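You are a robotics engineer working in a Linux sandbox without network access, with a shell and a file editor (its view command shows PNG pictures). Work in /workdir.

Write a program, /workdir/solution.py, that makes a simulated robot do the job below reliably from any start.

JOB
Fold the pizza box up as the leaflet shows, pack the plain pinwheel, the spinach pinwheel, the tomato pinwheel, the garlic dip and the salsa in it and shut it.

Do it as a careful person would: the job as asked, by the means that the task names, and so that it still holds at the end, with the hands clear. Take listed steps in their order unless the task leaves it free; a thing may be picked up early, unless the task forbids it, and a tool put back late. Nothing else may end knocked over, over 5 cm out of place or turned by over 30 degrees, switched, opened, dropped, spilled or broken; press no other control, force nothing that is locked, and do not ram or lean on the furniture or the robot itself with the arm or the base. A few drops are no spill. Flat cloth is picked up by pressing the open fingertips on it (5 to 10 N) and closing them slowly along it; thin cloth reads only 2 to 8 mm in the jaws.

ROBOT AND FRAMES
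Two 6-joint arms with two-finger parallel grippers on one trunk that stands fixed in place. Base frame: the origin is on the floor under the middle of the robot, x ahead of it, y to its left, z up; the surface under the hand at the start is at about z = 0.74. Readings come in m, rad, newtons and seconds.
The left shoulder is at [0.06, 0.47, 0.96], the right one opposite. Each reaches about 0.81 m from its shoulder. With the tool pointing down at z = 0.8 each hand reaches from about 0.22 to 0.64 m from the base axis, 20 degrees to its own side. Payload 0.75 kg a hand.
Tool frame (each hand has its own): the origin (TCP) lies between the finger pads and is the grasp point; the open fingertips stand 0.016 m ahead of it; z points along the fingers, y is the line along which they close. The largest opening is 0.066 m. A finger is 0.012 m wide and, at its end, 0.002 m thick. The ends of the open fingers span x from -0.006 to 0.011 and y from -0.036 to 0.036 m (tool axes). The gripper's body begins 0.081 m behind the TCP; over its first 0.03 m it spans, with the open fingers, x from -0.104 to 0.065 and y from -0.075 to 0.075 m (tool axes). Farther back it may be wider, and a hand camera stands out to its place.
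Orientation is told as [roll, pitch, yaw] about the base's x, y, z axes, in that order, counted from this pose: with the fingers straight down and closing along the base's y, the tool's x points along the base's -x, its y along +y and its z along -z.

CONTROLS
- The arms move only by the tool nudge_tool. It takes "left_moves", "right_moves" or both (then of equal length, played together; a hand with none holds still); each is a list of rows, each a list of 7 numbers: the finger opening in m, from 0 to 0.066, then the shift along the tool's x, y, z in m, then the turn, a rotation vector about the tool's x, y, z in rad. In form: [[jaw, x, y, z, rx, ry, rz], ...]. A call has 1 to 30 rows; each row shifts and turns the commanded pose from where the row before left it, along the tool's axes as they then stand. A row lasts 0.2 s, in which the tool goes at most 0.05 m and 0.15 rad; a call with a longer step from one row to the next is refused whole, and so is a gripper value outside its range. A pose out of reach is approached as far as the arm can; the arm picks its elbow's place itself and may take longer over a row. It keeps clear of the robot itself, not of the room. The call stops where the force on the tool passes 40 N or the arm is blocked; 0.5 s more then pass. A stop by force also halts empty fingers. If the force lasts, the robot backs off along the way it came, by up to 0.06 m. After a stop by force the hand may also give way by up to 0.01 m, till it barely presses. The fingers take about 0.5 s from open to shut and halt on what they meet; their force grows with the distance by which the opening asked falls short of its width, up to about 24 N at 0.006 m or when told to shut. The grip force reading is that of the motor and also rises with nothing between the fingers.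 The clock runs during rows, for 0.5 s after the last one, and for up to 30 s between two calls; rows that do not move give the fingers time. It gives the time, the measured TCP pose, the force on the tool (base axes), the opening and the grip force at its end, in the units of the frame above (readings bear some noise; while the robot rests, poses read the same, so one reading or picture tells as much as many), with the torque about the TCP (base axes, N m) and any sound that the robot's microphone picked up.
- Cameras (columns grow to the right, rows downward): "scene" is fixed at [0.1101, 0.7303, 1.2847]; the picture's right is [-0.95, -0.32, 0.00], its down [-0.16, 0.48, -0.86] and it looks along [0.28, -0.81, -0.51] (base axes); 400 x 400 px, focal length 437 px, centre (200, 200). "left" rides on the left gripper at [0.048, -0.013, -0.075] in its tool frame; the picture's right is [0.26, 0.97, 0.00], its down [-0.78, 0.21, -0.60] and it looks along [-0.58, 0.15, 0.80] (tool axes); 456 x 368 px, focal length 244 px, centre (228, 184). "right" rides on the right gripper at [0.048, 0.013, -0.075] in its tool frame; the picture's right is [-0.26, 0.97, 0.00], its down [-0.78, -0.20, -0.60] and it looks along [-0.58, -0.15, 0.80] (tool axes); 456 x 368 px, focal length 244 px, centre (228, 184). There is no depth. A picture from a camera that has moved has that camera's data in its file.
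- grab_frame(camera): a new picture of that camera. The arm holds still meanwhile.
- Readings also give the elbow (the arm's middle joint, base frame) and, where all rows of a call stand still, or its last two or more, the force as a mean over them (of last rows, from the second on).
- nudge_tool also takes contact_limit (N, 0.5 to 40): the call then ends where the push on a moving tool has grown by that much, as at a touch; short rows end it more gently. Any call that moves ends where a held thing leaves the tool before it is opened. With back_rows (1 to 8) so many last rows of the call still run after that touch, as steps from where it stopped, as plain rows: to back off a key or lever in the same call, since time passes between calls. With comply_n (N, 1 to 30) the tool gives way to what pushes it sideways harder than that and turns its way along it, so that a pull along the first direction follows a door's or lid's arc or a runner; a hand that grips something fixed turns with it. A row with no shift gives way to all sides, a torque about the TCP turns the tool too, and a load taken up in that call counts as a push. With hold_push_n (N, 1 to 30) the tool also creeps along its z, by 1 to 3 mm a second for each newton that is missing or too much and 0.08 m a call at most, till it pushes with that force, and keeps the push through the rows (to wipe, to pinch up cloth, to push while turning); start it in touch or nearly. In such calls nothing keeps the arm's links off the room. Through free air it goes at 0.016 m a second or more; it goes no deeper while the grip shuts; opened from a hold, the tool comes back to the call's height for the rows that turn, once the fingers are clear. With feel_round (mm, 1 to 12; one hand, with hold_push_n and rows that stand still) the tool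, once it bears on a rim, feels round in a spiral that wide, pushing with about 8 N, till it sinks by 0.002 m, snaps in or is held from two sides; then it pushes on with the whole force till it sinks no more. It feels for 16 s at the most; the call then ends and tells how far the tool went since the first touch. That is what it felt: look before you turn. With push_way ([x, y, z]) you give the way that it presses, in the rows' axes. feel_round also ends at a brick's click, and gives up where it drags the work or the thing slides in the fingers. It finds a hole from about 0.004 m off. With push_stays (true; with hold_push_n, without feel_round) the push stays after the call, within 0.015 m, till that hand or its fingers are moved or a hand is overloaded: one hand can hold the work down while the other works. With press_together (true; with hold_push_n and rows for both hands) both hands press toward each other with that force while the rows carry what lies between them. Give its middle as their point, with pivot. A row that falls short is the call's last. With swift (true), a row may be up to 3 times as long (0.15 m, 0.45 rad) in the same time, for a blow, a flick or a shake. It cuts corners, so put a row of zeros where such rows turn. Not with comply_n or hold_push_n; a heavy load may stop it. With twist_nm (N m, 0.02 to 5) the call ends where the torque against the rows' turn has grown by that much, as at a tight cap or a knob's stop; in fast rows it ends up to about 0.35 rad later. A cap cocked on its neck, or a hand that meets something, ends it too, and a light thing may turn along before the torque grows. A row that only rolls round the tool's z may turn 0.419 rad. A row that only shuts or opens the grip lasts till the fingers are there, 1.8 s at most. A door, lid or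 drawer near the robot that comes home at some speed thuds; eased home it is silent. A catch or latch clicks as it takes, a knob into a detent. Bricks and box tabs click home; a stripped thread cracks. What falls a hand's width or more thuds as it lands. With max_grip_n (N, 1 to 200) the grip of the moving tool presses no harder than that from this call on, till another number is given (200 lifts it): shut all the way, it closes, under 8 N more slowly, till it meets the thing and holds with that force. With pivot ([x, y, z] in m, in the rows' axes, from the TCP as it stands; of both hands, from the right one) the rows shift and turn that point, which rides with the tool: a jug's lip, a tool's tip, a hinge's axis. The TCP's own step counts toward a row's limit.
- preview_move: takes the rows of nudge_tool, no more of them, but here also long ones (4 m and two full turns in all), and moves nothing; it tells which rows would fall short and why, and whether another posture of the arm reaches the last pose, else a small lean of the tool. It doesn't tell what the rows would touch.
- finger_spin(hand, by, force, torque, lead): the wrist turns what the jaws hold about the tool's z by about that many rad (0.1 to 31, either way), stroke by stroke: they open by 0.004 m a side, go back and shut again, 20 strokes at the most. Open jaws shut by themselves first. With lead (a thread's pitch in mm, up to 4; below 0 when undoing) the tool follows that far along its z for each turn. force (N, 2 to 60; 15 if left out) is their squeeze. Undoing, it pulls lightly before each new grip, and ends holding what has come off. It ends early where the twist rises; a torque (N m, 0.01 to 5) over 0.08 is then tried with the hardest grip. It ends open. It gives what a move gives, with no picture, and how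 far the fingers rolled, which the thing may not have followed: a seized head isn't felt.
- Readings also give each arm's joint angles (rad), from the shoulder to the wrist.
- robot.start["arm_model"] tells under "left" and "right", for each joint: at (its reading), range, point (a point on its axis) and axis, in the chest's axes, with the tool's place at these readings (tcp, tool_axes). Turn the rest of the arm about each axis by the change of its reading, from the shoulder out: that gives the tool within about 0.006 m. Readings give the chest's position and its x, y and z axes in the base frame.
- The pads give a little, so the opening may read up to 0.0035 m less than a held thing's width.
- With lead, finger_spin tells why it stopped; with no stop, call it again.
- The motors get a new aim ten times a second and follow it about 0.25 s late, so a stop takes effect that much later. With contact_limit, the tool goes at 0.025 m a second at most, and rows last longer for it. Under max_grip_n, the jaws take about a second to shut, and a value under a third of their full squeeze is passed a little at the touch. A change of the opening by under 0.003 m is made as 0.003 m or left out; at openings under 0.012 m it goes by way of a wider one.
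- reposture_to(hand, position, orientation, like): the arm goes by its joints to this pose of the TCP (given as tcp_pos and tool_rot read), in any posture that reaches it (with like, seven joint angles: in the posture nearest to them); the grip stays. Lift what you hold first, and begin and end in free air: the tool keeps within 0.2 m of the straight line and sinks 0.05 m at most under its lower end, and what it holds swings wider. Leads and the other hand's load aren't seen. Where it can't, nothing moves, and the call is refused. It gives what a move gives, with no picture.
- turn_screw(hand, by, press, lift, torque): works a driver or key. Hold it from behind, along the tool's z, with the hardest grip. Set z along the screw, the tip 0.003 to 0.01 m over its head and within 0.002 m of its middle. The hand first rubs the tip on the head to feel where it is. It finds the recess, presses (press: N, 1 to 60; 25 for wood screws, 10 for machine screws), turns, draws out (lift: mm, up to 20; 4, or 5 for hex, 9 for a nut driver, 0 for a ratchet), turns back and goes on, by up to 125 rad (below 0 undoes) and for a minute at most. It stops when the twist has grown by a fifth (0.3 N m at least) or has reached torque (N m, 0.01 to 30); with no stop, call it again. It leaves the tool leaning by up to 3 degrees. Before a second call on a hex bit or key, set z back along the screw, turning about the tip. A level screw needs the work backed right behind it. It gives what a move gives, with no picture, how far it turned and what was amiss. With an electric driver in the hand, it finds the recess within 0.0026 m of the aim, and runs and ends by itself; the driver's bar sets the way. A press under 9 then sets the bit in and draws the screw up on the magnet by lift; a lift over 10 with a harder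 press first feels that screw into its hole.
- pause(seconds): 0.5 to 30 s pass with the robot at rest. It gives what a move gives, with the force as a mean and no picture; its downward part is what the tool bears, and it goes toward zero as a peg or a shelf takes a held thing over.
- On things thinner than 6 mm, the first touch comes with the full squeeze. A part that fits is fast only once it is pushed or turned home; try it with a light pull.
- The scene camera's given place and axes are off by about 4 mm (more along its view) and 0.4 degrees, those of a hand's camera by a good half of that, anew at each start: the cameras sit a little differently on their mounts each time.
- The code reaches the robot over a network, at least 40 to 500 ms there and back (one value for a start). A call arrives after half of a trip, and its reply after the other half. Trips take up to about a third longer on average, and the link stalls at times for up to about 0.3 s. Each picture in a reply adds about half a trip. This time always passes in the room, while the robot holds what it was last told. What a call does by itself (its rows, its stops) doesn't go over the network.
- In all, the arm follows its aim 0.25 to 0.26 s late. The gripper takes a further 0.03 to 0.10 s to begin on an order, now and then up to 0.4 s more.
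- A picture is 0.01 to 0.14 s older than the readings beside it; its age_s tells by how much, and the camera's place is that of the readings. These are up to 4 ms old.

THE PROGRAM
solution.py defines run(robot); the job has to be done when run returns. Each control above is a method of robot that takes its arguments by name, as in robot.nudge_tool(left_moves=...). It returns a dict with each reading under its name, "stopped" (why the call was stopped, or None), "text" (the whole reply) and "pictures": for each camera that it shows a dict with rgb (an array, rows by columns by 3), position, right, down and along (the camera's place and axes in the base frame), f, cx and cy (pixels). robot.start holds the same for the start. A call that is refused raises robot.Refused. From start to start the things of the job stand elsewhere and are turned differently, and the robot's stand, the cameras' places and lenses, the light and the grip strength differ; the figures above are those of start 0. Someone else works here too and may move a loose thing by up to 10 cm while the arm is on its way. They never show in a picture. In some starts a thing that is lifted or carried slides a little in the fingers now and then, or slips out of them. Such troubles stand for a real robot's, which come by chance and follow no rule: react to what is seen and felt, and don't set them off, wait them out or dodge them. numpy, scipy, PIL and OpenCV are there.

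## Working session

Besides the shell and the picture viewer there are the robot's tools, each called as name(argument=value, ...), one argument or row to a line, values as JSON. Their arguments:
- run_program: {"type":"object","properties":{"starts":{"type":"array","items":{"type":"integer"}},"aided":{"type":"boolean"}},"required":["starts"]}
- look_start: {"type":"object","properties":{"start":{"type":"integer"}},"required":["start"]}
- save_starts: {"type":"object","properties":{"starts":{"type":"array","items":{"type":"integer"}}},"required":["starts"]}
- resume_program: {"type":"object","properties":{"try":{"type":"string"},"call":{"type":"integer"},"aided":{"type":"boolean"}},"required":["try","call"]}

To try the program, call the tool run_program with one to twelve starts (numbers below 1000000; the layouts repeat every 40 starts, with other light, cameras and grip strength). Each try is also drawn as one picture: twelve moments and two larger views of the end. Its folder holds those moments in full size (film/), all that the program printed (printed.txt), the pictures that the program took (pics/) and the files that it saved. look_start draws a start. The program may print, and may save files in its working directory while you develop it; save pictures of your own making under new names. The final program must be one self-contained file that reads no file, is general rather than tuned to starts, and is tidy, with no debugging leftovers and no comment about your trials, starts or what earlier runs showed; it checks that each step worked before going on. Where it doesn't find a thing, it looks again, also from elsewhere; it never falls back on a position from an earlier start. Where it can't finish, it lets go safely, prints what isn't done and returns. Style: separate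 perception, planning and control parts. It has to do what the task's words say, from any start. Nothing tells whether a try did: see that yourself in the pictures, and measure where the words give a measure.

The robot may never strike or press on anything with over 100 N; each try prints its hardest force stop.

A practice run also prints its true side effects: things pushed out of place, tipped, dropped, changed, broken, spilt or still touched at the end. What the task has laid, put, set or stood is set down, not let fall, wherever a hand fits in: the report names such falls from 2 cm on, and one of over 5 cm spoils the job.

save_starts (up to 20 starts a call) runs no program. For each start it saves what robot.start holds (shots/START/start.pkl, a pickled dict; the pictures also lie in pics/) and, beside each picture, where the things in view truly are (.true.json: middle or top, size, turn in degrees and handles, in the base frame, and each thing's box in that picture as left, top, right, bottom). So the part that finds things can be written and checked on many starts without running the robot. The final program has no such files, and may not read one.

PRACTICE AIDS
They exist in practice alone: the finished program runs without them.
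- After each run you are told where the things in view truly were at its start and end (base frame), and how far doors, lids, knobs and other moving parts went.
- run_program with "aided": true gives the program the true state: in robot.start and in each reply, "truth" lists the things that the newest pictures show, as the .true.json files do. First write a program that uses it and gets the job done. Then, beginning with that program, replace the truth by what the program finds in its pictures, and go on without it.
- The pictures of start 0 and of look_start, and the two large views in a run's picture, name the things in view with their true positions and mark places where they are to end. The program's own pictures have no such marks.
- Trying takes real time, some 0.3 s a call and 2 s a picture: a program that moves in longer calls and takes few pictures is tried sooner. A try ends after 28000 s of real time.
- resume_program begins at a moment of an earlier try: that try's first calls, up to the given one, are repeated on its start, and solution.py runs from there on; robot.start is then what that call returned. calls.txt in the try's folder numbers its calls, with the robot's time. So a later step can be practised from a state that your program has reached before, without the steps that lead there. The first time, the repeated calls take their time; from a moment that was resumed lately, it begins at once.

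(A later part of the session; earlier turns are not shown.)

```bash
cd /workdir && cat src/f_job.py
```

```text
# ======================================================================================
# THE JOB
# ======================================================================================

GENTLE_GRIP = 4                  # newtons, well under what dents food
PACKING_PLACE = 0.375, -0.1, 0   # where both hands reach the box best once its walls stand
STANDING = 76                    # degrees from which a wing or the flap finds its way into the box


class Hands(Workplace):
    """Carries out actions on the box."""

    holding = None

    def approach(self, option, hand):
        """Brings a hand to the start of its moves, and returns them as planned after a last look from there."""
        arm = self.arms[hand]
        for attempt in range(3):
            plan = option(self.box)
            misses = self.tracker.misses(hand, plan.contact, plan.panel)
            if self.tracker.doubt(misses) > 2.5:
                self.study(arm, [plan.contact], misses, 1.5, tries=2)
                plan = option(self.box)
            self.go(arm, plan.start.pose, plan.start.jaw)
            if self.look(arm) == DIFFERS:
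                self.tracker.expect(slip=30)
                raise Trouble("the box is not where it was")
            fresh = option(self.box)
            sure = self.tracker.doubt(misses) < 2.5 + attempt
            if sure and np.linalg.norm((fresh.contact - plan.contact)[:3, 3]) < 0.012:
                return fresh
        raise Trouble("the box does not keep its place")

    @contextmanager
    def doing(self, action, slip, creases, or_else=()):
        """Gets the hands ready for an action, and afterwards frees them and takes over its expected result."""
        spare, option, hold = self.room.choose(action, self.box)
        if spare < -3:
            raise Trouble("there is no room for the hands")
        arm = self.arms[option(self.box).hand]
        other = self.arms[OTHER[arm.hand]]
        self.park(arm if hold else other)
        try:
            if hold:
                self.holding = self.approach(hold, other.hand)
                self.lead(other, self.holding["near"])
            plan = self.approach(option, arm.hand)
            try:
                yield arm, plan
                self.lead(arm, plan["leave"], max_grip_n=200)
            except Trouble:
                self.back_off(arm)
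                raise
            finally:
                unchanged = {name: angle for name, angle in self.box.angles.items() if abs(plan.result.angles[name] - angle) > 22}
                self.tracker.expect(plan.result, slip, creases, or_else or unchanged)
        finally:
            self.end_hold()

    def end_hold(self):
        holding, self.holding = self.holding, None
        if holding:
            self.arms[holding.hand].follow(holding["leave"])

    @staticmethod
    def lead(arm, way, **options):
        if not arm.follow(way, **options):
            raise Trouble(f"the {arm.hand} hand was stopped")

    def back_off(self, arm):
        arm.move(jaw=max(arm.width + 14, 24), max_grip_n=200)
        arm.move(arm.aim @ shift(z=-50))

    def pinch(self, arm, plan):
        self.lead(arm, plan["near"])
        arm.grip()
        if arm.width < 0.9:
            raise Trouble("the fingers missed the card")

    def lift(self, name):
        with self.doing(lifting(name), 6, {name: 9}) as (arm, plan):
            self.lead(arm, plan["near"])
            arm.settle(1.2 if self.box.angles[name] < 5 else 3)
            self.lead(arm, plan["press"])
            self.lead(arm, plan["shut"], max_grip_n=5 if "ear" in name else 8)
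            self.lead(arm, plan["work"])

    def squeeze(self, name):
        with self.doing(squeezing(name), 8, {name: 10, name.replace("side", "back ear"): 6}) as (arm, plan):
            self.lead(arm, plan["near"])
            self.lead(arm, plan["shut"], max_grip_n=200)
            arm.grip()
            self.lead(arm, plan["work"])

    def handle(self, action, creases, seconds=0.0, slip=9, or_else=()):
        with self.doing(action, slip, creases, or_else) as (arm, plan):
            self.pinch(arm, plan)
            self.lead(arm, plan["work"])
            if seconds:
                arm.wait(seconds)
            self.lead(arm, plan["back"])

    def tip_forward(self):
        with self.doing(tipping_forward(), 8, {"front wall": 8, "wall top": 2, "inner wall": 2}) as (arm, plan):
            self.pinch(arm, plan)
            self.lead(arm, plan["work"])
            arm.wait(10)
            half = len(plan["back"]) // 2
            self.lead(arm, plan["back"][:half])
            self.end_hold()
            self.lead(arm, plan["back"][half:])

    def roll(self):
        sprung = {"front wall": 50, "wall top": 55, "inner wall": 45}
        with self.doing(rolling_over(), 4, {"front wall": 1.5}, sprung) as (arm, plan):
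            self.lead(arm, plan["near"])
            arm.insist(plan["work"], 6)
            if arm.insist(plan["press"], 14)[2] < -6:
                raise Trouble("the ears do not give way")
            arm.insist(plan["curl"], 8)
            for step in plan["sink"] + plan["shut"]:
                self.lead(arm, [step])
            arm.grip()
            if arm.width > 11:
                raise Trouble("the inner wall does not go home")

    def press(self, action, seconds, creases=()):
        """Presses on the box, and tells how many millimetres above their aim the fingertips have stayed."""
        with self.doing(action, 2, creases) as (arm, plan):
            self.lead(arm, plan["near"])
            arm.wait(seconds)
            return (arm.pose - plan.contact)[2, 3] / MM

    def push_lid(self):
        with self.doing(pushing_lid(), 5, {"back wall": 7, "lid": 6}) as (arm, plan):
            self.lead(arm, plan["near"] + plan["work"])
            arm.wait(10)
            self.lead(arm, plan["back"])

    def push_lid_shut(self):
        """The lid is pushed over till it hovers above the front wall, the flap is tucked in, and the lid is pressed home."""
        with self.doing(pushing_lid(shut=True), 5, {"back wall": 3, "lid": 3, "flap": 3}, {"back wall": 80, "lid": 65}) as (arm, plan):
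            self.lead(arm, plan["near"] + plan["work"])
            self.lead(self.left, self.holding["work"], pace=0.4)
            self.lead(arm, plan["enter"])
            self.lead(self.left, self.holding["ease"])
            self.lead(arm, plan["sink"])
            self.end_hold()
            self.lead(arm, plan["home"])
            arm.wait(5)

    def ferry(self, name, box_just_seen):
        """Takes one of the goods to a free spot in the box and sets it down there."""
        arm = self.left
        taking, put = self._come_to(name)
        self.lead(arm, taking["near"][:-1])
        arm.settle(2)
        try:
            self.lead(arm, taking["near"][-1:], pace=0.5)
            arm.grip(GENTLE_GRIP)
            self._feel_for(name)
            self.lead(arm, taking["leave"], pace=0.6)
            self._feel_for(name)
            self.go(arm, put(self.box).start.pose)
            self._feel_for(name)
            if self.look(arm) == DIFFERS and not box_just_seen:
                raise Trouble("the box is not where it was")
            putting = put(self.box)
            self.lead(arm, putting["near"], pace=0.5)
            self._feel_for(name)
        except Trouble:
            self._put_back(taking)
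            raise
        self.goods[name] = apply(putting.contact, HELD * MM) * [1, 1, 0] + Z * (TABLE + CARD * MM)
        self._let_go(putting["leave"])

    def _come_to(self, name):
        """Brings the open hand up to one of the goods and sees that it is still there: (plan to take it, way to put it)."""
        for _ in range(5):
            foot, others = self.goods[name], [place for other, place in self.goods.items() if other != name]
            take, put = ferrying(self.room, foot, others, self.tray, self.box)
            self.go(self.left, take(foot, self.box).start.pose)
            if name not in self.spot(foot, 0.13):
                self.seek(name, foot)
            elif np.linalg.norm(self.goods[name] - foot) < 0.012:
                return take(self.goods[name], self.box), put
        raise Trouble(f"the {name} does not keep its place")

    def _feel_for(self, name):
        self.left.loaded = 2 * RADIUS - 8 < self.left.width < 2 * RADIUS + 4
        if not self.left.loaded:
            raise Trouble(f"the {name} is not in the fingers")

    def _put_back(self, taking):
        arm = self.left
        if arm.loaded:
            with suppress(Trouble):
                self.go(arm, taking["leave"][0].pose)
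            arm.move(shift(z=(taking.contact - arm.aim)[2, 3] / MM) @ arm.aim, pace=0.5)
        self._let_go([Step(arm.aim, 58), Step(shift(z=50) @ arm.aim)])

    def _let_go(self, way):
        self.left.loaded = False
        self.lead(self.left, way[:1] * 3)
        self.lead(self.left, way[1:], max_grip_n=200)

    def shove(self, action):
        with self.doing(action, 15, {}) as (arm, plan):
            self.lead(arm, plan["near"])
            self.lead(arm, plan["work"], pace=0.7)

    def make_room(self, needs, liked):
        """Moves the box if the hands lack room for the coming actions, given as (action, crease angles)
        with the next one first; True if it did."""
        spares = [self.room.choose(action, self.box.bent(angles))[0] for action, angles in needs]
        if min(spares) > 3:
            return False
        for moving, move in ((carrying, partial(self.handle, creases={})), (dragging, self.shove)):
            if moving(self.box, self.box.floor).options:
                spare, place = self.room.place_for(needs, liked, self.box, partial(moving, self.box))
                if spare > max(min(spares) + 3, -3) or spare > -3 > spares[0]:
                    move(moving(self.box, place))
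                    return True
            if spares[0] > 0:
                break
        return False


class Job(Hands):
    """The leaflet's steps. Each looks at what the box is like and does the next thing, till its goal is seen to be met."""

    set_down, mishap, lid_pressed = frozenset(), False, False

    def achieve(self, step, creases, tries, goal):
        for _ in range(tries):
            try:
                if step():
                    return
            except Trouble as trouble:
                print(f"{goal}: {trouble}; trying again")
            if creases:
                self.check(self.right, creases)
        raise Trouble(f"could not {goal}")

    def raise_sides(self):
        def ease(side):
            ear = side + " back ear"
            return min(self.room.choose(lifting(ear), self.box)[0], self.room.choose(tilting(side), self.box.bent({ear: 20}))[0], 5)

        for side in sorted(SIDES, key=ease, reverse=True):
            self.achieve(partial(self._raise_side, side), [side + " side", side + " back ear"], 24, f"fold the {side} side up")

    def _raise_side(self, side):
        wall, ear = side + " side", side + " back ear"
        angle = self.box.angles[wall]
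        if angle > 79:
            return True
        stages = [(lifting(ear), {}), (tilting(side), {ear: 20}), (lifting(wall), {wall: 20}),
                  (squeezing(wall), {wall: 32}), (overbending(wall), {wall: 62})]
        stage = 4 if angle > 48 else 3 if angle > 28 else 2 if angle > 12 else int(self.box.angles[ear] > 12)
        if self.make_room([(stages[stage][0], {})] + stages[stage + 1:], (0.37 - 0.02 * SIDES[side], -0.2, 0)):
            return False
        if stage in (0, 2):
            self.lift(wall if stage else ear)
        elif stage == 1:
            self.handle(tilting(side), {wall: 8, ear: 5}, 8)
        elif stage == 3:
            self.squeeze(wall)
        else:
            self.handle(overbending(wall), {wall: 5, ear: 14, side + " front ear": 5}, 12)

    def turn_ears_in(self, end):
        for side in SIDES:
            self.achieve(partial(self._turn_ear_in, side, end), [f"{side} {end} ear"], 8, f"turn the {side} {end} ear in")

    def _turn_ear_in(self, side, end):
        ear = f"{side} {end} ear"
        if self.box.angles[ear] > 72:
            return True
        ears = [f"{side} {end} ear" for side in SIDES]
        liked = (0.36, -0.22, 0) if end == "front" else PACKING_PLACE
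        if not self.make_room([(rolling(name), {}) for name in ears if self.box.angles[name] <= 72], liked):
            self.handle(rolling(ear), {ear: 6}, 10 if end == "front" else 4)

    def roll_front_wall(self):
        self.achieve(self._roll_front_wall, ["front wall", "inner wall"], 8, "roll the front wall over")

    def _roll_front_wall(self):
        angles = self.box.angles
        if self.clicks < 2 and self.tracker.rival:
            return False
        if self.clicks >= 2 or angles["front wall"] > 84 and angles["wall top"] + angles["inner wall"] > 160:
            for u in (0, 45, -45):
                if self.clicks < 2:
                    self.press(seating_tabs(u), 1)
            if self.clicks:
                self.tracker.lock({**ROLLED, **UPRIGHT})
            return self.clicks > 0
        flat = angles["front wall"] < 14
        needs = [(tipping_forward(), {}), (rolling_over(), {"front wall": 25})] if flat else [(rolling_over(), {})]
        if not self.make_room(needs, (0.38, -0.15, 0)):
            return self.tip_forward() if flat else self.roll()

    def raise_lid_flaps(self):
        self.achieve(self._raise_lid, ["back wall", "lid"], 5, "lift the lid off the table")
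        for name in ("far wing", "near wing", "flap"):
            self.achieve(partial(self._raise_lid_part, name), [name], 7, f"fold the {name} up")

    def _lid_needs(self, raised):
        angles, needs = self.box.angles, []
        for wing in (side + " wing" for side in SIDES):
            if angles[wing] < 45:
                needs += [(raising_wing(wing), raised), (overbending(wing), {**raised, wing: 60})]
            elif angles[wing] <= STANDING:
                needs += [(overbending(wing), raised)]
        return needs + [(raising_flap(), raised), (pushing_lid(), raised)] + self._packing_needs()

    @staticmethod
    def _packing_needs():
        opened = {"back wall": 41, "lid": 10, "flap": 84, "far wing": 84, "near wing": 84}
        return [(setting_down(SPOTS[0]), opened), (setting_down(SPOTS[-1]), opened), (pushing_lid(shut=True), opened)]

    def _raise_lid(self):
        if self.box.angles["back wall"] + self.box.angles["lid"] > 21:
            return True
        if not self.make_room([(tipping_back(), {})] + self._lid_needs({"back wall": 28}), PACKING_PLACE):
            self.handle(tipping_back(), {"back wall": 10, "lid": 8}, 10)

    def _raise_lid_part(self, name):
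        angle = self.box.angles[name]
        if angle > STANDING:
            return True
        needs = self._lid_needs({})
        if not self.make_room(needs, PACKING_PLACE):
            self.handle(needs[0][0], {name: 8, "back wall": 3, "lid": 3}, 1 if "wing" in name and angle < 45 else 10)

    def raise_back_wall(self):
        self.achieve(self._raise_back_wall, ["back wall", "lid"], 5, "fold the back wall up")

    def _raise_back_wall(self):
        if self.box.angles["back wall"] > 35:
            return True
        if not self.make_room([(pushing_lid(), {})], PACKING_PLACE):
            self.push_lid()

    def pack(self):
        self.achieve(lambda: not self.make_room(self._packing_needs(), PACKING_PLACE), ["back wall"], 5, "make room for packing")
        self.park(self.right)
        self.achieve(self._pack_next, (), 20, "pack the five things")

    def _pack_next(self):
        if self.mishap:
            self.find_box(self.left)
            self.look_at(self.left, self.box.floor[:3, 3], (0.22, 0.34))
            self.spot(self.box.floor[:3, 3], 0.2)
        waiting = [name for name in GOODS if not (name in self.set_down and name in self.goods and self.in_box(self.goods[name]))]
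        if not waiting:
            return True
        name, box_just_seen, self.mishap = waiting[0], self.mishap, True
        if box_just_seen or name not in self.goods:
            self.seek(name, self.goods.get(name, self.tray[:3, 3]))
        self.ferry(name, box_just_seen)
        self.set_down |= {name}
        self.seek(name, self.box.floor[:3, 3])
        self.mishap = False

    def shut(self):
        self.achieve(self._shut, ["back wall", "lid"], 10, "shut the lid")

    def _shut(self):
        slope, pressed, self.lid_pressed = self.box.angles["back wall"] + self.box.angles["lid"], self.lid_pressed, False
        if pressed and slope > 177:
            return True
        if slope > 168:
            self.lid_pressed = self.press(pressing_lid(), 10, {"back wall": 3, "lid": 4}) < 10
        elif not self.make_room([(pushing_lid(shut=True), {})], PACKING_PLACE):
            self.push_lid_shut()

    def clear_hands(self):
        for arm in (self.left, self.right):
            try:
                self.park(arm)
            except Trouble:
                with suppress(Trouble):
                    self.back_off(arm)


def run(robot):
    job = Job(robot)
    stages = [("find the blank and the tray", job.survey),
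              ("fold the sides up", job.raise_sides),
              ("turn the front ears in", partial(job.turn_ears_in, "front")),
              ("roll the front wall over", job.roll_front_wall),
              ("turn the back ears in", partial(job.turn_ears_in, "back")),
              ("fold the lid's wings and flap up", job.raise_lid_flaps),
              ("fold the back wall up", job.raise_back_wall),
              ("pack the pinwheels and the dips", job.pack),
              ("shut the lid", job.shut)]
    try:
        while stages:
            stages[0][1]()
            print("Done:", stages.pop(0)[0])
    except Trouble as trouble:
        print(f"Stopped: {trouble}. Not done: {'; '.join(name for name, _ in stages)}.")
    finally:
        job.clear_hands()
```

```bash
cd /workdir && cat src/a_model.py src/c_plan.py
```

```text
"""Fold a pizza box from its flat blank, pack five things in it and shut it.

Parts of this file: models (arm, gripper, box), perception, control, planning, and the job.
Poses are 4 x 4 matrices in metres; a hand's pose is that of the point midway between its
fingertips. Places on the box are given in millimetres and angles in degrees.
"""
import itertools
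import re
from collections import namedtuple
from contextlib import contextmanager, suppress
from functools import partial

import cv2
import numpy as np
from scipy.optimize import linear_sum_assignment
from scipy.sparse.csgraph import dijkstra
from scipy.spatial.transform import Rotation

# ======================================================================================
# MODELS
# ======================================================================================

MM = 0.001
TABLE = 0.74
X, Y, Z = np.eye(3)


def pose(rotation=np.eye(3), position=(0, 0, 0)):
    T = np.zeros((4, 4))
    T[:3, :3], T[:3, 3], T[3, 3] = rotation, position, 1
    return T


def shift(x=0.0, y=0.0, z=0.0):
    """A translation given in millimetres."""
    return pose(position=(x * MM, y * MM, z * MM))


def spin(vector):
    """The rotation matrix of a rotation vector."""
    return cv2.Rodrigues(np.asarray(vector, float))[0]


def turn(axis, degrees):
    return pose(spin(axis * np.radians(degrees)))


def rotation_vector(R):
    return Rotation.from_matrix(R[:3, :3]).as_rotvec()


def inverse(T):
    return pose(T[:3, :3].T, -T[:3, :3].T @ T[:3, 3])


def apply(T, points):
    return np.asarray(points) @ T[:3, :3].T + T[:3, 3]


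def blend(A, B, k):
    return pose(A[:3, :3] @ spin(k * rotation_vector(A[:3, :3].T @ B[:3, :3])),
                A[:3, 3] + k * (B[:3, 3] - A[:3, 3]))


def steps(first, last, most):
    """Values from just after `first` to `last`, at most `most` apart."""
    return np.linspace(first, last, max(1, int(np.ceil(abs(last - first) / most))) + 1)[1:]


# ---- the arms ------------------------------------------------------------------------

SIGN = {"left": -1, "right": 1}
OTHER = {"left": "right", "right": "left"}
SHOULDER = {"left": np.array([0.06, 0.47, 0.96]), "right": np.array([0.06, -0.47, 0.96])}
UPPER_ARM, FOREARM, HAND = np.array([0.05955, 0.0, 0.3]), 0.3, 0.2157
JOINT_RANGE = np.array([[-3.05, -1.815, 0.035, -3.05, -1.83, -3.05], [3.05, 1.222, 3.107, 3.05, 2.2, 3.05]])
WRIST_TO_TOOL = np.array([[0, 0, 1], [0, 1, 0], [-1, 0, 0.0]])
DOWN = pose(np.diag([-1.0, 1.0, -1.0]))
TIP_TO_TCP = shift(z=-16)
OPEN = 66.0


def read_pose(reply, hand):
    """A hand's pose as the robot reads it."""
    turned = Rotation.from_euler("xyz", reply[hand + "_tool_rot"]).as_matrix()
    return pose(turned, reply[hand + "_tcp_pos"]) @ DOWN @ inverse(TIP_TO_TCP)


def arm_chain(hand, q):
    """The hand's pose, the joints' axes and a point on each axis."""
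    s, shoulder = SIGN[hand], SHOULDER[hand]
    waist = spin(Z * s * q[0])
    elbow = shoulder + waist @ spin(Y * q[1]) @ UPPER_ARM
    fore = waist @ spin(Y * (q[1] + q[2] - np.pi / 2))
    wrist = elbow + fore[:, 0] * FOREARM
    rolled = fore @ spin(X * s * q[3])
    last = rolled @ spin(Y * q[4]) @ spin(X * s * q[5])
    axes = np.array([s * Z, waist[:, 1], waist[:, 1], s * fore[:, 0], rolled[:, 1], s * last[:, 0]])
    points = np.array([shoulder, shoulder, elbow, elbow, wrist, wrist])
    return pose(last @ WRIST_TO_TOOL, wrist + last[:, 0] * HAND), axes, points


def arm_joints(hand, T, like=None):
    """The joint angles for a hand pose, elbow up; None if it is too far.
    With `like`, the wrist takes the posture nearest to those angles."""
    s = SIGN[hand]
    w = T[:3, 3] - T[:3, 2] * HAND - SHOULDER[hand]
    upper, far = np.linalg.norm(UPPER_ARM), np.linalg.norm(w)
    if not 0.02 < far < upper + FOREARM - 1e-4:
        return None
    yaw, bend = np.arctan2(w[1], w[0]), np.arctan2(UPPER_ARM[0], UPPER_ARM[2])
    lift = np.arccos((upper ** 2 + far ** 2 - FOREARM ** 2) / (2 * upper * far))
    q1 = np.pi / 2 - np.arcsin(w[2] / far) - lift - bend
    q2 = np.pi + bend - np.arccos((upper ** 2 + FOREARM ** 2 - far ** 2) / (2 * upper * FOREARM))
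    M = (spin(Z * yaw) @ spin(Y * (q1 + q2 - np.pi / 2))).T @ T[:3, :3] @ WRIST_TO_TOOL.T
    q = np.array([s * yaw, q1, q2, s * np.arctan2(M[1, 0], -M[2, 0]),
                  np.arccos(np.clip(M[0, 0], -1, 1)), s * np.arctan2(M[0, 1], M[0, 2])])
    if like is None:
        return q
    both = [like + (p - like + np.pi) % (2 * np.pi) - np.pi for p in (q, other_wrist(q))]
    return min(both, key=lambda p: np.abs(p - like).sum())


def other_wrist(q):
    """The same hand pose with the forearm rolled half a turn."""
    return (q * [1, 1, 1, 1, -1, 1] + [0, 0, 0, np.pi, 0, np.pi] + np.pi) % (2 * np.pi) - np.pi


def joint_margin(q):
    return min((q - JOINT_RANGE[0]).min(), (JOINT_RANGE[1] - q).min())


def gravity_torques(hand, q):
    T, axes, points = arm_chain(hand, q)
    torque = np.zeros(6)
    for mass, centre, joints in ((0.8, (points[1] + points[2]) / 2, 2), (0.6, (points[2] + points[4]) / 2, 4),
                                 (0.8, points[4] + T[:3, 2] * 0.08, 6)):
        lever = centre - points[:joints]
        torque[:joints] += 9.81 * mass * (axes[:joints, 1] * lever[:, 0] - axes[:joints, 0] * lever[:, 1])
    return torque


# ---- the box -------------------------------------------------------------------------
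# The blank's own frame lies in the middle of the floor, halfway through the card:
# u points to the far side, v to the front wall.

CARD = 2.6
SIDES = {"far": 1, "near": -1}


class Panel:
    """A stiff piece of the blank. Its frame sits on its crease: x runs out over the panel,
    y along the crease, and z out of the face that ends up inside the box."""

    def __init__(self, parent, crease, heading, outline):
        self.parent = parent
        self.flat = shift(*crease) @ turn(Z, heading)
        self.outline = apply(inverse(self.flat), np.c_[outline, np.zeros(len(outline))] * MM)
        x, y = self.outline[:, 0], self.outline[:, 1]
        if (x * np.roll(y, -1) - y * np.roll(x, -1)).sum() < 0:
            self.outline = self.outline[::-1]
        self.length = x.max() / MM


def _panels():
    def both(half):
        return half + [(-u, v) for u, v in half[::-1]]

    panels = {
        "floor": Panel(None, (0, 0), 0, both([(96.5, -101.6), (96.5, 101.6)])),
        "front wall": Panel("floor", (0, 101.6), 90, both([(98, 101.6), (98, 150.5)])),
        "wall top": Panel("front wall", (0, 150.5), 90, both([(96, 150.5), (96, 157.4)])),
        "inner wall": Panel("wall top", (0, 157.4), 90, both(
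            [(94.5, 157.4), (92, 203), (71, 203), (68, 206), (37, 206), (34, 203)])),
        "back wall": Panel("floor", (0, -101.6), -90, both([(96.5, -101.6), (96.5, -150.8)])),
        "lid": Panel("back wall", (0, -150.8), -90, both([(92.2, -150.8), (92.2, -343.5)])),
        "flap": Panel("lid", (0, -343.5), -90, both([(86, -343.5), (75, -383.5)])),
    }
    for side, s in SIDES.items():
        def sided(points):
            return [(s * u, v) for u, v in points]

        panels[side + " side"] = Panel("floor", (s * 96.5, 0), 90 - 90 * s, sided(
            [(96.5, -98.2), (145.5, -98.2), (145.5, 98.2), (96.5, 98.2)]))
        panels[side + " front ear"] = Panel(side + " side", (s * 122, 98.2), 90, sided(
            [(100, 98.2), (143.5, 98.2), (143.5, 138), (134, 156.4), (100, 156.4)]))
        panels[side + " back ear"] = Panel(side + " side", (s * 122, -98.2), -90, sided(
            [(100, -98.2), (143.5, -98.2), (143.5, -138), (134, -156.4), (100, -156.4)]))
        panels[side + " wing"] = Panel("lid", (s * 92.2, -250), 90 - 90 * s, sided(
            [(92.2, -157), (103.5, -161.5), (114, -171.5), (122.3, -185), (131.1, -201), (131.1, -322), (92.2, -337)]))
    return panels


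PANELS = _panels()
CREASES = list(PANELS)[1:]
HINGES = {name: inverse(PANELS[PANELS[name].parent].flat) @ PANELS[name].flat for name in CREASES}


def lineage(name):
    """A panel and the panels that carry it."""
    return [name] + lineage(PANELS[name].parent) if name else []


class Box:
    """The place of the box's floor and the angles of its creases."""

    def __init__(self, floor, angles):
        self.floor, self.angles, self._frames = floor, dict(angles), {"floor": floor}

    def bent(self, angles):
        return Box(self.floor, {**self.angles, **angles})

    def placed(self, floor):
        return Box(floor, self.angles)

    def frame(self, name):
        if name not in self._frames:
            self._frames[name] = self.crease(name) @ turn(Y, -self.angles[name])
        return self._frames[name]

    def frames(self):
        return {name: self.frame(name) for name in PANELS}

    def crease(self, name):
        """The frame that a panel would have if it lay flat with the one that carries it."""
        return self.frame(PANELS[name].parent) @ HINGES[name]


def on_table(x, y, yaw):
    return pose(spin(Z * yaw), (x, y, TABLE + CARD * MM / 2))


# ---- the other things ----------------------------------------------------------------

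LEAFLET_LEAN, LEAFLET = turn(Y, 28.6), np.array([0, 415, 301])
TRAY, TRAY_FLOOR, TRAY_RIM = np.array([270, 170, 12]), 4, 9
GOODS = "plain pinwheel", "spinach pinwheel", "tomato pinwheel", "garlic dip", "salsa"
RADIUS, HEIGHT = 24.8, 20      # each of them is such a disc
HELD = np.array([3.5, 0, -6])  # the place in the hand's frame where the pads hold one


# ======================================================================================
# PLANNING
# ======================================================================================

FREE = np.zeros((2, 3))
Step = namedtuple("Step", "pose jaw push box", defaults=(None, FREE, None))


def pushing(force, at=0.0):
    """A force that the hand exerts, `at` millimetres from its middle along its closing line."""
    return np.array([force, np.multiply(force, at)])


def down(newtons, at=0.0):
    return pushing(-Z * newtons, at)


Action = namedtuple("Action", "options holds", defaults=((),))
AMPLE = 14


class Trouble(Exception):
    """A step that cannot be done or did not work."""


def at_crease(crease, out, along, up, rise, flip, skew=0.0, offset=0.0):
    """A hand pose in a crease's frame. The hand's back points `rise` degrees up from the flat
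    panel, leans by `skew` along the crease, and its jaws close across the crease. The point
    (out, along, up) lies `offset` from the hand's middle toward the inner finger."""
    grasp = pose(np.array([[0, 0, -1], [-flip, 0, 0], [0, flip, 0.0]]))
    return crease @ shift(out, along, up) @ turn(Y, -rise) @ shift(z=-offset) @ turn(Z, skew) @ grasp


def on_panel(crease, angle, out, along, flip, skew=0.0, ahead=0.0):
    """The hand with its fingertips on either face of a panel that is folded by `angle`."""
    return at_crease(crease @ turn(Y, -angle), out, along, 0, ahead, flip, skew)


# ---- keeping clear -------------------------------------------------------------------

def block(frame, low, high, margin, rounded=False):
    """A solid between two corners (mm) of a frame, to be kept `margin` millimetres away from."""
    low, high = np.array(low, float), np.array(high, float)
    return inverse(frame @ shift(*(low + high) / 2)), np.abs(high - low) / 2 * MM, margin * MM, rounded


def disc_block(foot, margin):
    return block(pose(position=foot), (-RADIUS, -RADIUS, 0), (RADIUS, RADIUS, HEIGHT), margin, True)


def rim_blocks(tray):
    corner = TRAY * [0.5, 0.5, 1]
    return [block(tray @ turn(Z, half), low, corner, 0) for half in (0, 180)
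            for low in ((corner[0] - TRAY_RIM, -corner[1], 0), (-corner[0], corner[1] - TRAY_RIM, 0))]


def beam(a, b, radius, margin):
    frame = pose(Rotation.align_vectors([b - a], [Z])[0].as_matrix(), a)
    return block(frame, (-radius, -radius, -radius), (radius, radius, np.linalg.norm(b - a) / MM + radius), margin)


class Solids:
    def __init__(self, blocks):
        self.to_local, self.halves, self.margins, self.rounded = (np.array(part) for part in zip(*blocks))

    def gap(self, points, radii):
        """How many millimetres a set of balls has to spare."""
        local = points @ self.to_local[:, :3, :3].transpose(0, 2, 1) + self.to_local[:, None, :3, 3]
        local[self.rounded] = np.linalg.norm(local[self.rounded, :, :2], axis=2)[..., None] * X + local[self.rounded] * Z
        beyond = np.abs(local) - self.halves[:, None]
        distance = np.linalg.norm(np.maximum(beyond, 0), axis=2) + np.minimum(beyond.max(2), 0)
        return (distance - radii - self.margins[:, None]).min() / MM


HAND_PARTS = [((-35, -75, -127), (35, 75, -97)), ((-104, -25, -150), (-35, 25, -100)), ((35, -30, -125), (62, 30, -90))]
FINGER_SECTIONS = np.array([(0, -1.3, 8.2, 0, 3), (15, -7, 11, 1.5, 9), (30, -12, 14, 3, 15), (50, -19, 17, 5, 22),
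                            (75, -25, 17, 7, 28)])     # so far behind the tip: least and most x, least and most y


def hand_points(pitch):
    return np.concatenate([
        np.stack(np.meshgrid(*[np.linspace(a, b, int((b - a) / pitch) + 2) for a, b in zip(*part)]), -1).reshape(-1, 3)
        for part in HAND_PARTS]) * MM


def finger_points(backs):
    sections = np.array([np.interp(backs, FINGER_SECTIONS[:, 0], column) for column in FINGER_SECTIONS.T]).T
    return np.array([(x, y, -back) for back, x0, x1, y0, y1 in sections for x in (x0, (x0 + x1) / 2, x1) for y in (y0, y1)])


def both_fingers(points, jaw):
    points = (points + [0, jaw / 2, 0]) * MM
    return np.r_[points, points * [1, -1, 1]]


HAND_POINTS, FINGER_POINTS = hand_points(26), finger_points(FINGER_SECTIONS[:, 0])
FINE_HAND_POINTS, FINE_FINGER_POINTS = hand_points(8), finger_points(np.arange(0, 76, 4))
ROBOT = Solids([block(np.eye(4), (-200, -620, 770), (160, 620, 830), 22)]
               + [block(pose(position=shoulder), low, high, 22) for shoulder in SHOULDER.values()
                  for low, high in (((-100, -100, -130), (90, 100, -85)), ((-55, -55, -85), (55, 55, 30)))])


def arm_balls(T, joints, jaw):
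    """Balls (middles, radii) that cover a hand, its wrist and its forearm; the fingers' come first."""
    hand = apply(T, np.r_[both_fingers(FINGER_POINTS, jaw), HAND_POINTS])
    links = np.r_[np.linspace(apply(T, (0, 0, -0.15)), joints[4], 3), np.linspace(joints[4], joints[2], 9)[1:]]
    return np.r_[hand, links], np.r_[np.zeros(len(hand)), np.full(len(links), 0.036)]


def box_blocks(box, margin):
    return [block(frame, PANELS[name].outline.min(0) / MM, PANELS[name].outline.max(0) / MM, margin)
            for name, frame in box.frames().items()]


def table_block(margin):
    return block(np.eye(4), (-1000, -1500, 0), (1500, 1500, TABLE / MM), margin)


class Room:
    """What the arms must keep clear of, and ways and viewpoints that do so."""

    def __init__(self, tracker, arms):
        self.tracker, self.arms, self.random = tracker, arms, np.random.default_rng(0)
        self.things = {"unseen": [block(np.eye(4), (500, -900, 740), (900, 900, 1010), 0),
                                  block(np.eye(4), (150, -900, 740), (900, 900, 870), 0)]}

    def _things(self, but=()):
        return [part for name, thing in self.things.items() if name not in but for part in thing]

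    def _arm_blocks(self, hand, q, jaw, margin):
        T, joints = self.tracker.arm(hand, q)
        return [block(T, *part, margin) for part in HAND_PARTS] + [
            block(T, (-20, -jaw / 2 - 22, -97), (16, jaw / 2 + 22, 0), margin - 10),
            beam(apply(T, (0, 0, -0.15)), joints[4], 36, margin), beam(joints[4], joints[2], 36, margin),
            beam(joints[2], joints[1], 40, margin)]

    def solids(self, hand):
        """All that is in the way of a hand that travels."""
        other = self.arms[OTHER[hand]]
        return Solids([table_block(12)] + self._things() + box_blocks(self.tracker.box, 26 if self.arms[hand].loaded else 14)
                      + self._arm_blocks(other.hand, other.q, other.jaw, 30))

    def gap(self, hand, q, jaw, solids):
        """The millimetres that a posture has to spare; the joints' ends and a straight wrist count as well."""
        T, _, joints = arm_chain(hand, q)
        reach = (0.602 - np.linalg.norm(joints[4] - joints[0])) / MM
        return min(ROBOT.gap(*arm_balls(T, joints, jaw)), solids.gap(*arm_balls(*self.tracker.arm(hand, q), jaw)),
                   (joint_margin(q) - 0.04) * 200, (q[4] - 0.22) * 200, reach)

    def spare(self, plan, holder=None, floor=-1000):
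        """The millimetres that an arm has to spare while its fingers work on the box, beside
        a hand that holds the box down. Below `floor`, the exact figure does not matter."""
        blocks = self._things(("tray", "goods") if plan.close else ())
        if holder:
            blocks += self._arm_blocks(holder.hand, self.tracker.joints_for(holder.hand, holder.contact), holder.jaw, 25)
        solids, least, q, checked = Solids(blocks), np.inf, None, []
        for step in (step for part in plan.parts.values() for step in part[:-1:4] + part[-1:]):
            q = self.tracker.joints_for(plan.hand, step.pose, q)
            least = -1000 if q is None else min(least, self.gap(plan.hand, q, plan.jaw, solids))
            if least <= floor:
                return least
            checked.append((step, q))
        for step, q in checked:
            points, radii = (part[2 * len(FINGER_POINTS):] for part in arm_balls(*self.tracker.arm(plan.hand, q), 0))
            gap = Solids([table_block(2)] + (box_blocks(step.box, 2) if step.box else [])).gap(points, radii)
            least = min(least, gap) if gap < 0 else least
        if plan.close:
            points, solids = np.r_[both_fingers(FINE_FINGER_POINTS, plan.jaw), FINE_HAND_POINTS], Solids(plan.close)
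            least = min(least, *(3 * solids.gap(apply(step.pose, points), 0) for step in plan["near"][1:]))
        return least

    def room_for(self, box):
        """The millimetres that the box has to spare at its place."""
        points = np.concatenate([apply(frame, RIMS[name][0][::3]) for name, frame in box.frames().items()])
        return min(Solids(self._things()).gap(points, 0) + 6, ROBOT.gap(points, 0) + 16)

    def choose(self, action, box, floor=-1000):
        """The first way of doing an action that has ample room, or else the roomiest: (spare, option, hold)."""
        best = floor, None, None
        for hold in action.holds or [None]:
            holder = hold and hold(box)
            limit = min(AMPLE, self.spare(holder, floor=best[0]) if hold else AMPLE)
            for option in action.options:
                if best[0] >= limit:
                    break
                spare = min(limit, self.spare(option(box), holder, best[0]))
                if spare > best[0]:
                    best = spare, option, hold
            if best[0] >= AMPLE:
                break
        return best

    def place_for(self, needs, liked, box, carry):
        """The place nearest to a liked one where the box has room for some actions, given as
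        (action, crease angles), and to which `carry` can bring it: (spare, place)."""
        best, allowed = (-60, None), min(0, self.room_for(box)) - 2
        offsets = itertools.product(np.arange(-45, 46, 15), np.arange(-90, 91, 30), np.arange(-20, 21, 10))
        for x, y, yaw in sorted(offsets, key=lambda offset: np.linalg.norm(np.multiply(offset, (1, 0.7, 2.5)))):
            place = on_table(liked[0] + x * MM, liked[1] + y * MM, np.radians(liked[2] + yaw))
            spare = min(AMPLE, self.room_for(box.placed(place)) + AMPLE / 2)
            for need in list(needs) if spare > best[0] else ():
                spare = min(spare, self.choose(need[0], box.bent(need[1]).placed(place), best[0] + 1)[0])
                if spare <= best[0] + 1:
                    needs, spare = [need] + [other for other in needs if other is not need], best[0]
                    break
            if spare > best[0] and all(self.room_for(shape) > allowed for shape in slide(place, box)[0][1:-1:2]):
                spare = min(spare, self.choose(carry(place), box, best[0] - AMPLE / 2)[0] + AMPLE / 2)
                best = max(best, (spare, place), key=lambda pair: pair[0])
            if best[0] >= AMPLE - np.hypot(x, y) / 12:
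                break
        return best

    def route(self, hand, goal, jaw):
        """Postures that lead through free air from where the arm is to the goal."""
        start, solids = self.arms[hand].aim_q, self.solids(hand)
        nodes = [start, goal] + [q for end in (start, goal) for q in self._ways_out(hand, end)]
        ends = [(q, min(0, self.gap(hand, q, jaw, solids)) - 1.5) for q in (start, goal)]

        def free(a, b):
            for k in sorted(steps(0, 1, 0.014 / max(travel(a, b), 1e-6)), key=lambda k: abs(k - 0.5)):
                q = a + k * (b - a)
                allowed = min(least * max(0, 1 - travel(q, end) / 0.12) for end, least in ends)
                if self.gap(hand, q, jaw, solids) < allowed - 0.5:
                    return False
            return True

        known = {}
        for _ in range(5):
            lengths = np.array([[travel(a, b) + 0.1 * np.abs(a - b).max() + 0.02 for b in nodes] for a in nodes])
            while True:
                for pair in (pair for pair, ok in known.items() if not ok):
                    lengths[pair] = lengths[pair[::-1]] = np.inf
                before = dijkstra(lengths, indices=1, return_predecessors=True)[1]
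                if before[0] < 0:
                    break
                path = [0]
                while path[-1] != 1:
                    path.append(before[path[-1]])
                for pair in zip(path, path[1:]):
                    if pair not in known:
                        known[pair] = free(nodes[pair[0]], nodes[pair[1]])
                    if not known[pair]:
                        break
                else:
                    return [nodes[k] for k in path[1:]]
            tries = (start + self.random.random(6) * (goal - start) + self.random.normal([0, -0.3, 0, 0, 0, 0], 0.35)
                     for _ in range(400))
            nodes += itertools.islice((q for q in tries if self.gap(hand, q, jaw, solids) > 8), 10)
        raise Trouble(f"the {hand} hand finds no free way")

    def _ways_out(self, hand, q):
        T = self.tracker.hand_pose(hand, q)
        poses = [T @ shift(z=-40), T @ shift(z=-90), shift(z=50) @ T, shift(z=130) @ T]
        postures = [self.tracker.joints_for(hand, place, q) for place in poses]
        return [q for q in postures + [q - [0, 0.25, 0, 0, 0, 0], q - [0, 0.6, -0.1, 0, 0, 0]] if q is not None]

    def viewpoints(self, hand, target, like, distances, spread=50, count=40):
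        """Free postures, turned up to `spread` degrees from the pose `like`, that show the target above the fingers."""
        solids, found = self.solids(hand), []
        focal, centre, _ = self.tracker.lens[hand]
        for _ in range(count * 15):
            turned = self.random.uniform(-1, 1, 3) * np.radians(spread) * [0.8, 0.8, 1.4]
            place = pose(like[:3, :3] @ spin(turned)) @ self.tracker.mount[hand]
            ray = place[:3, :3] @ np.r_[(self.random.uniform((180, 75), (290, 125)) - centre) / focal, 1]
            place[:3, 3] = target - ray / np.linalg.norm(ray) * self.random.uniform(*distances)
            q = self.tracker.joints_for(hand, place @ inverse(self.tracker.mount[hand]))
            if q is not None and ray[2] < -0.3 and self.gap(hand, q, OPEN, solids) > 6:
                found.append(q)
            if len(found) == count:
                break
        return found


def travel(a, b):
    """About how far the hand's parts go between two postures, in metres."""
    return np.abs(a - b) @ [0.5, 0.5, 0.4, 0.2, 0.2, 0.1]


def leaning(hand, place, lean):
    """The hand over a place, its back leaning toward its shoulder and its camera on that side."""
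    away = place - SHOULDER[hand]
    return pose(position=place) @ turn(Z, np.degrees(np.arctan2(away[1], away[0]))) @ turn(Y, -lean) @ DOWN
```

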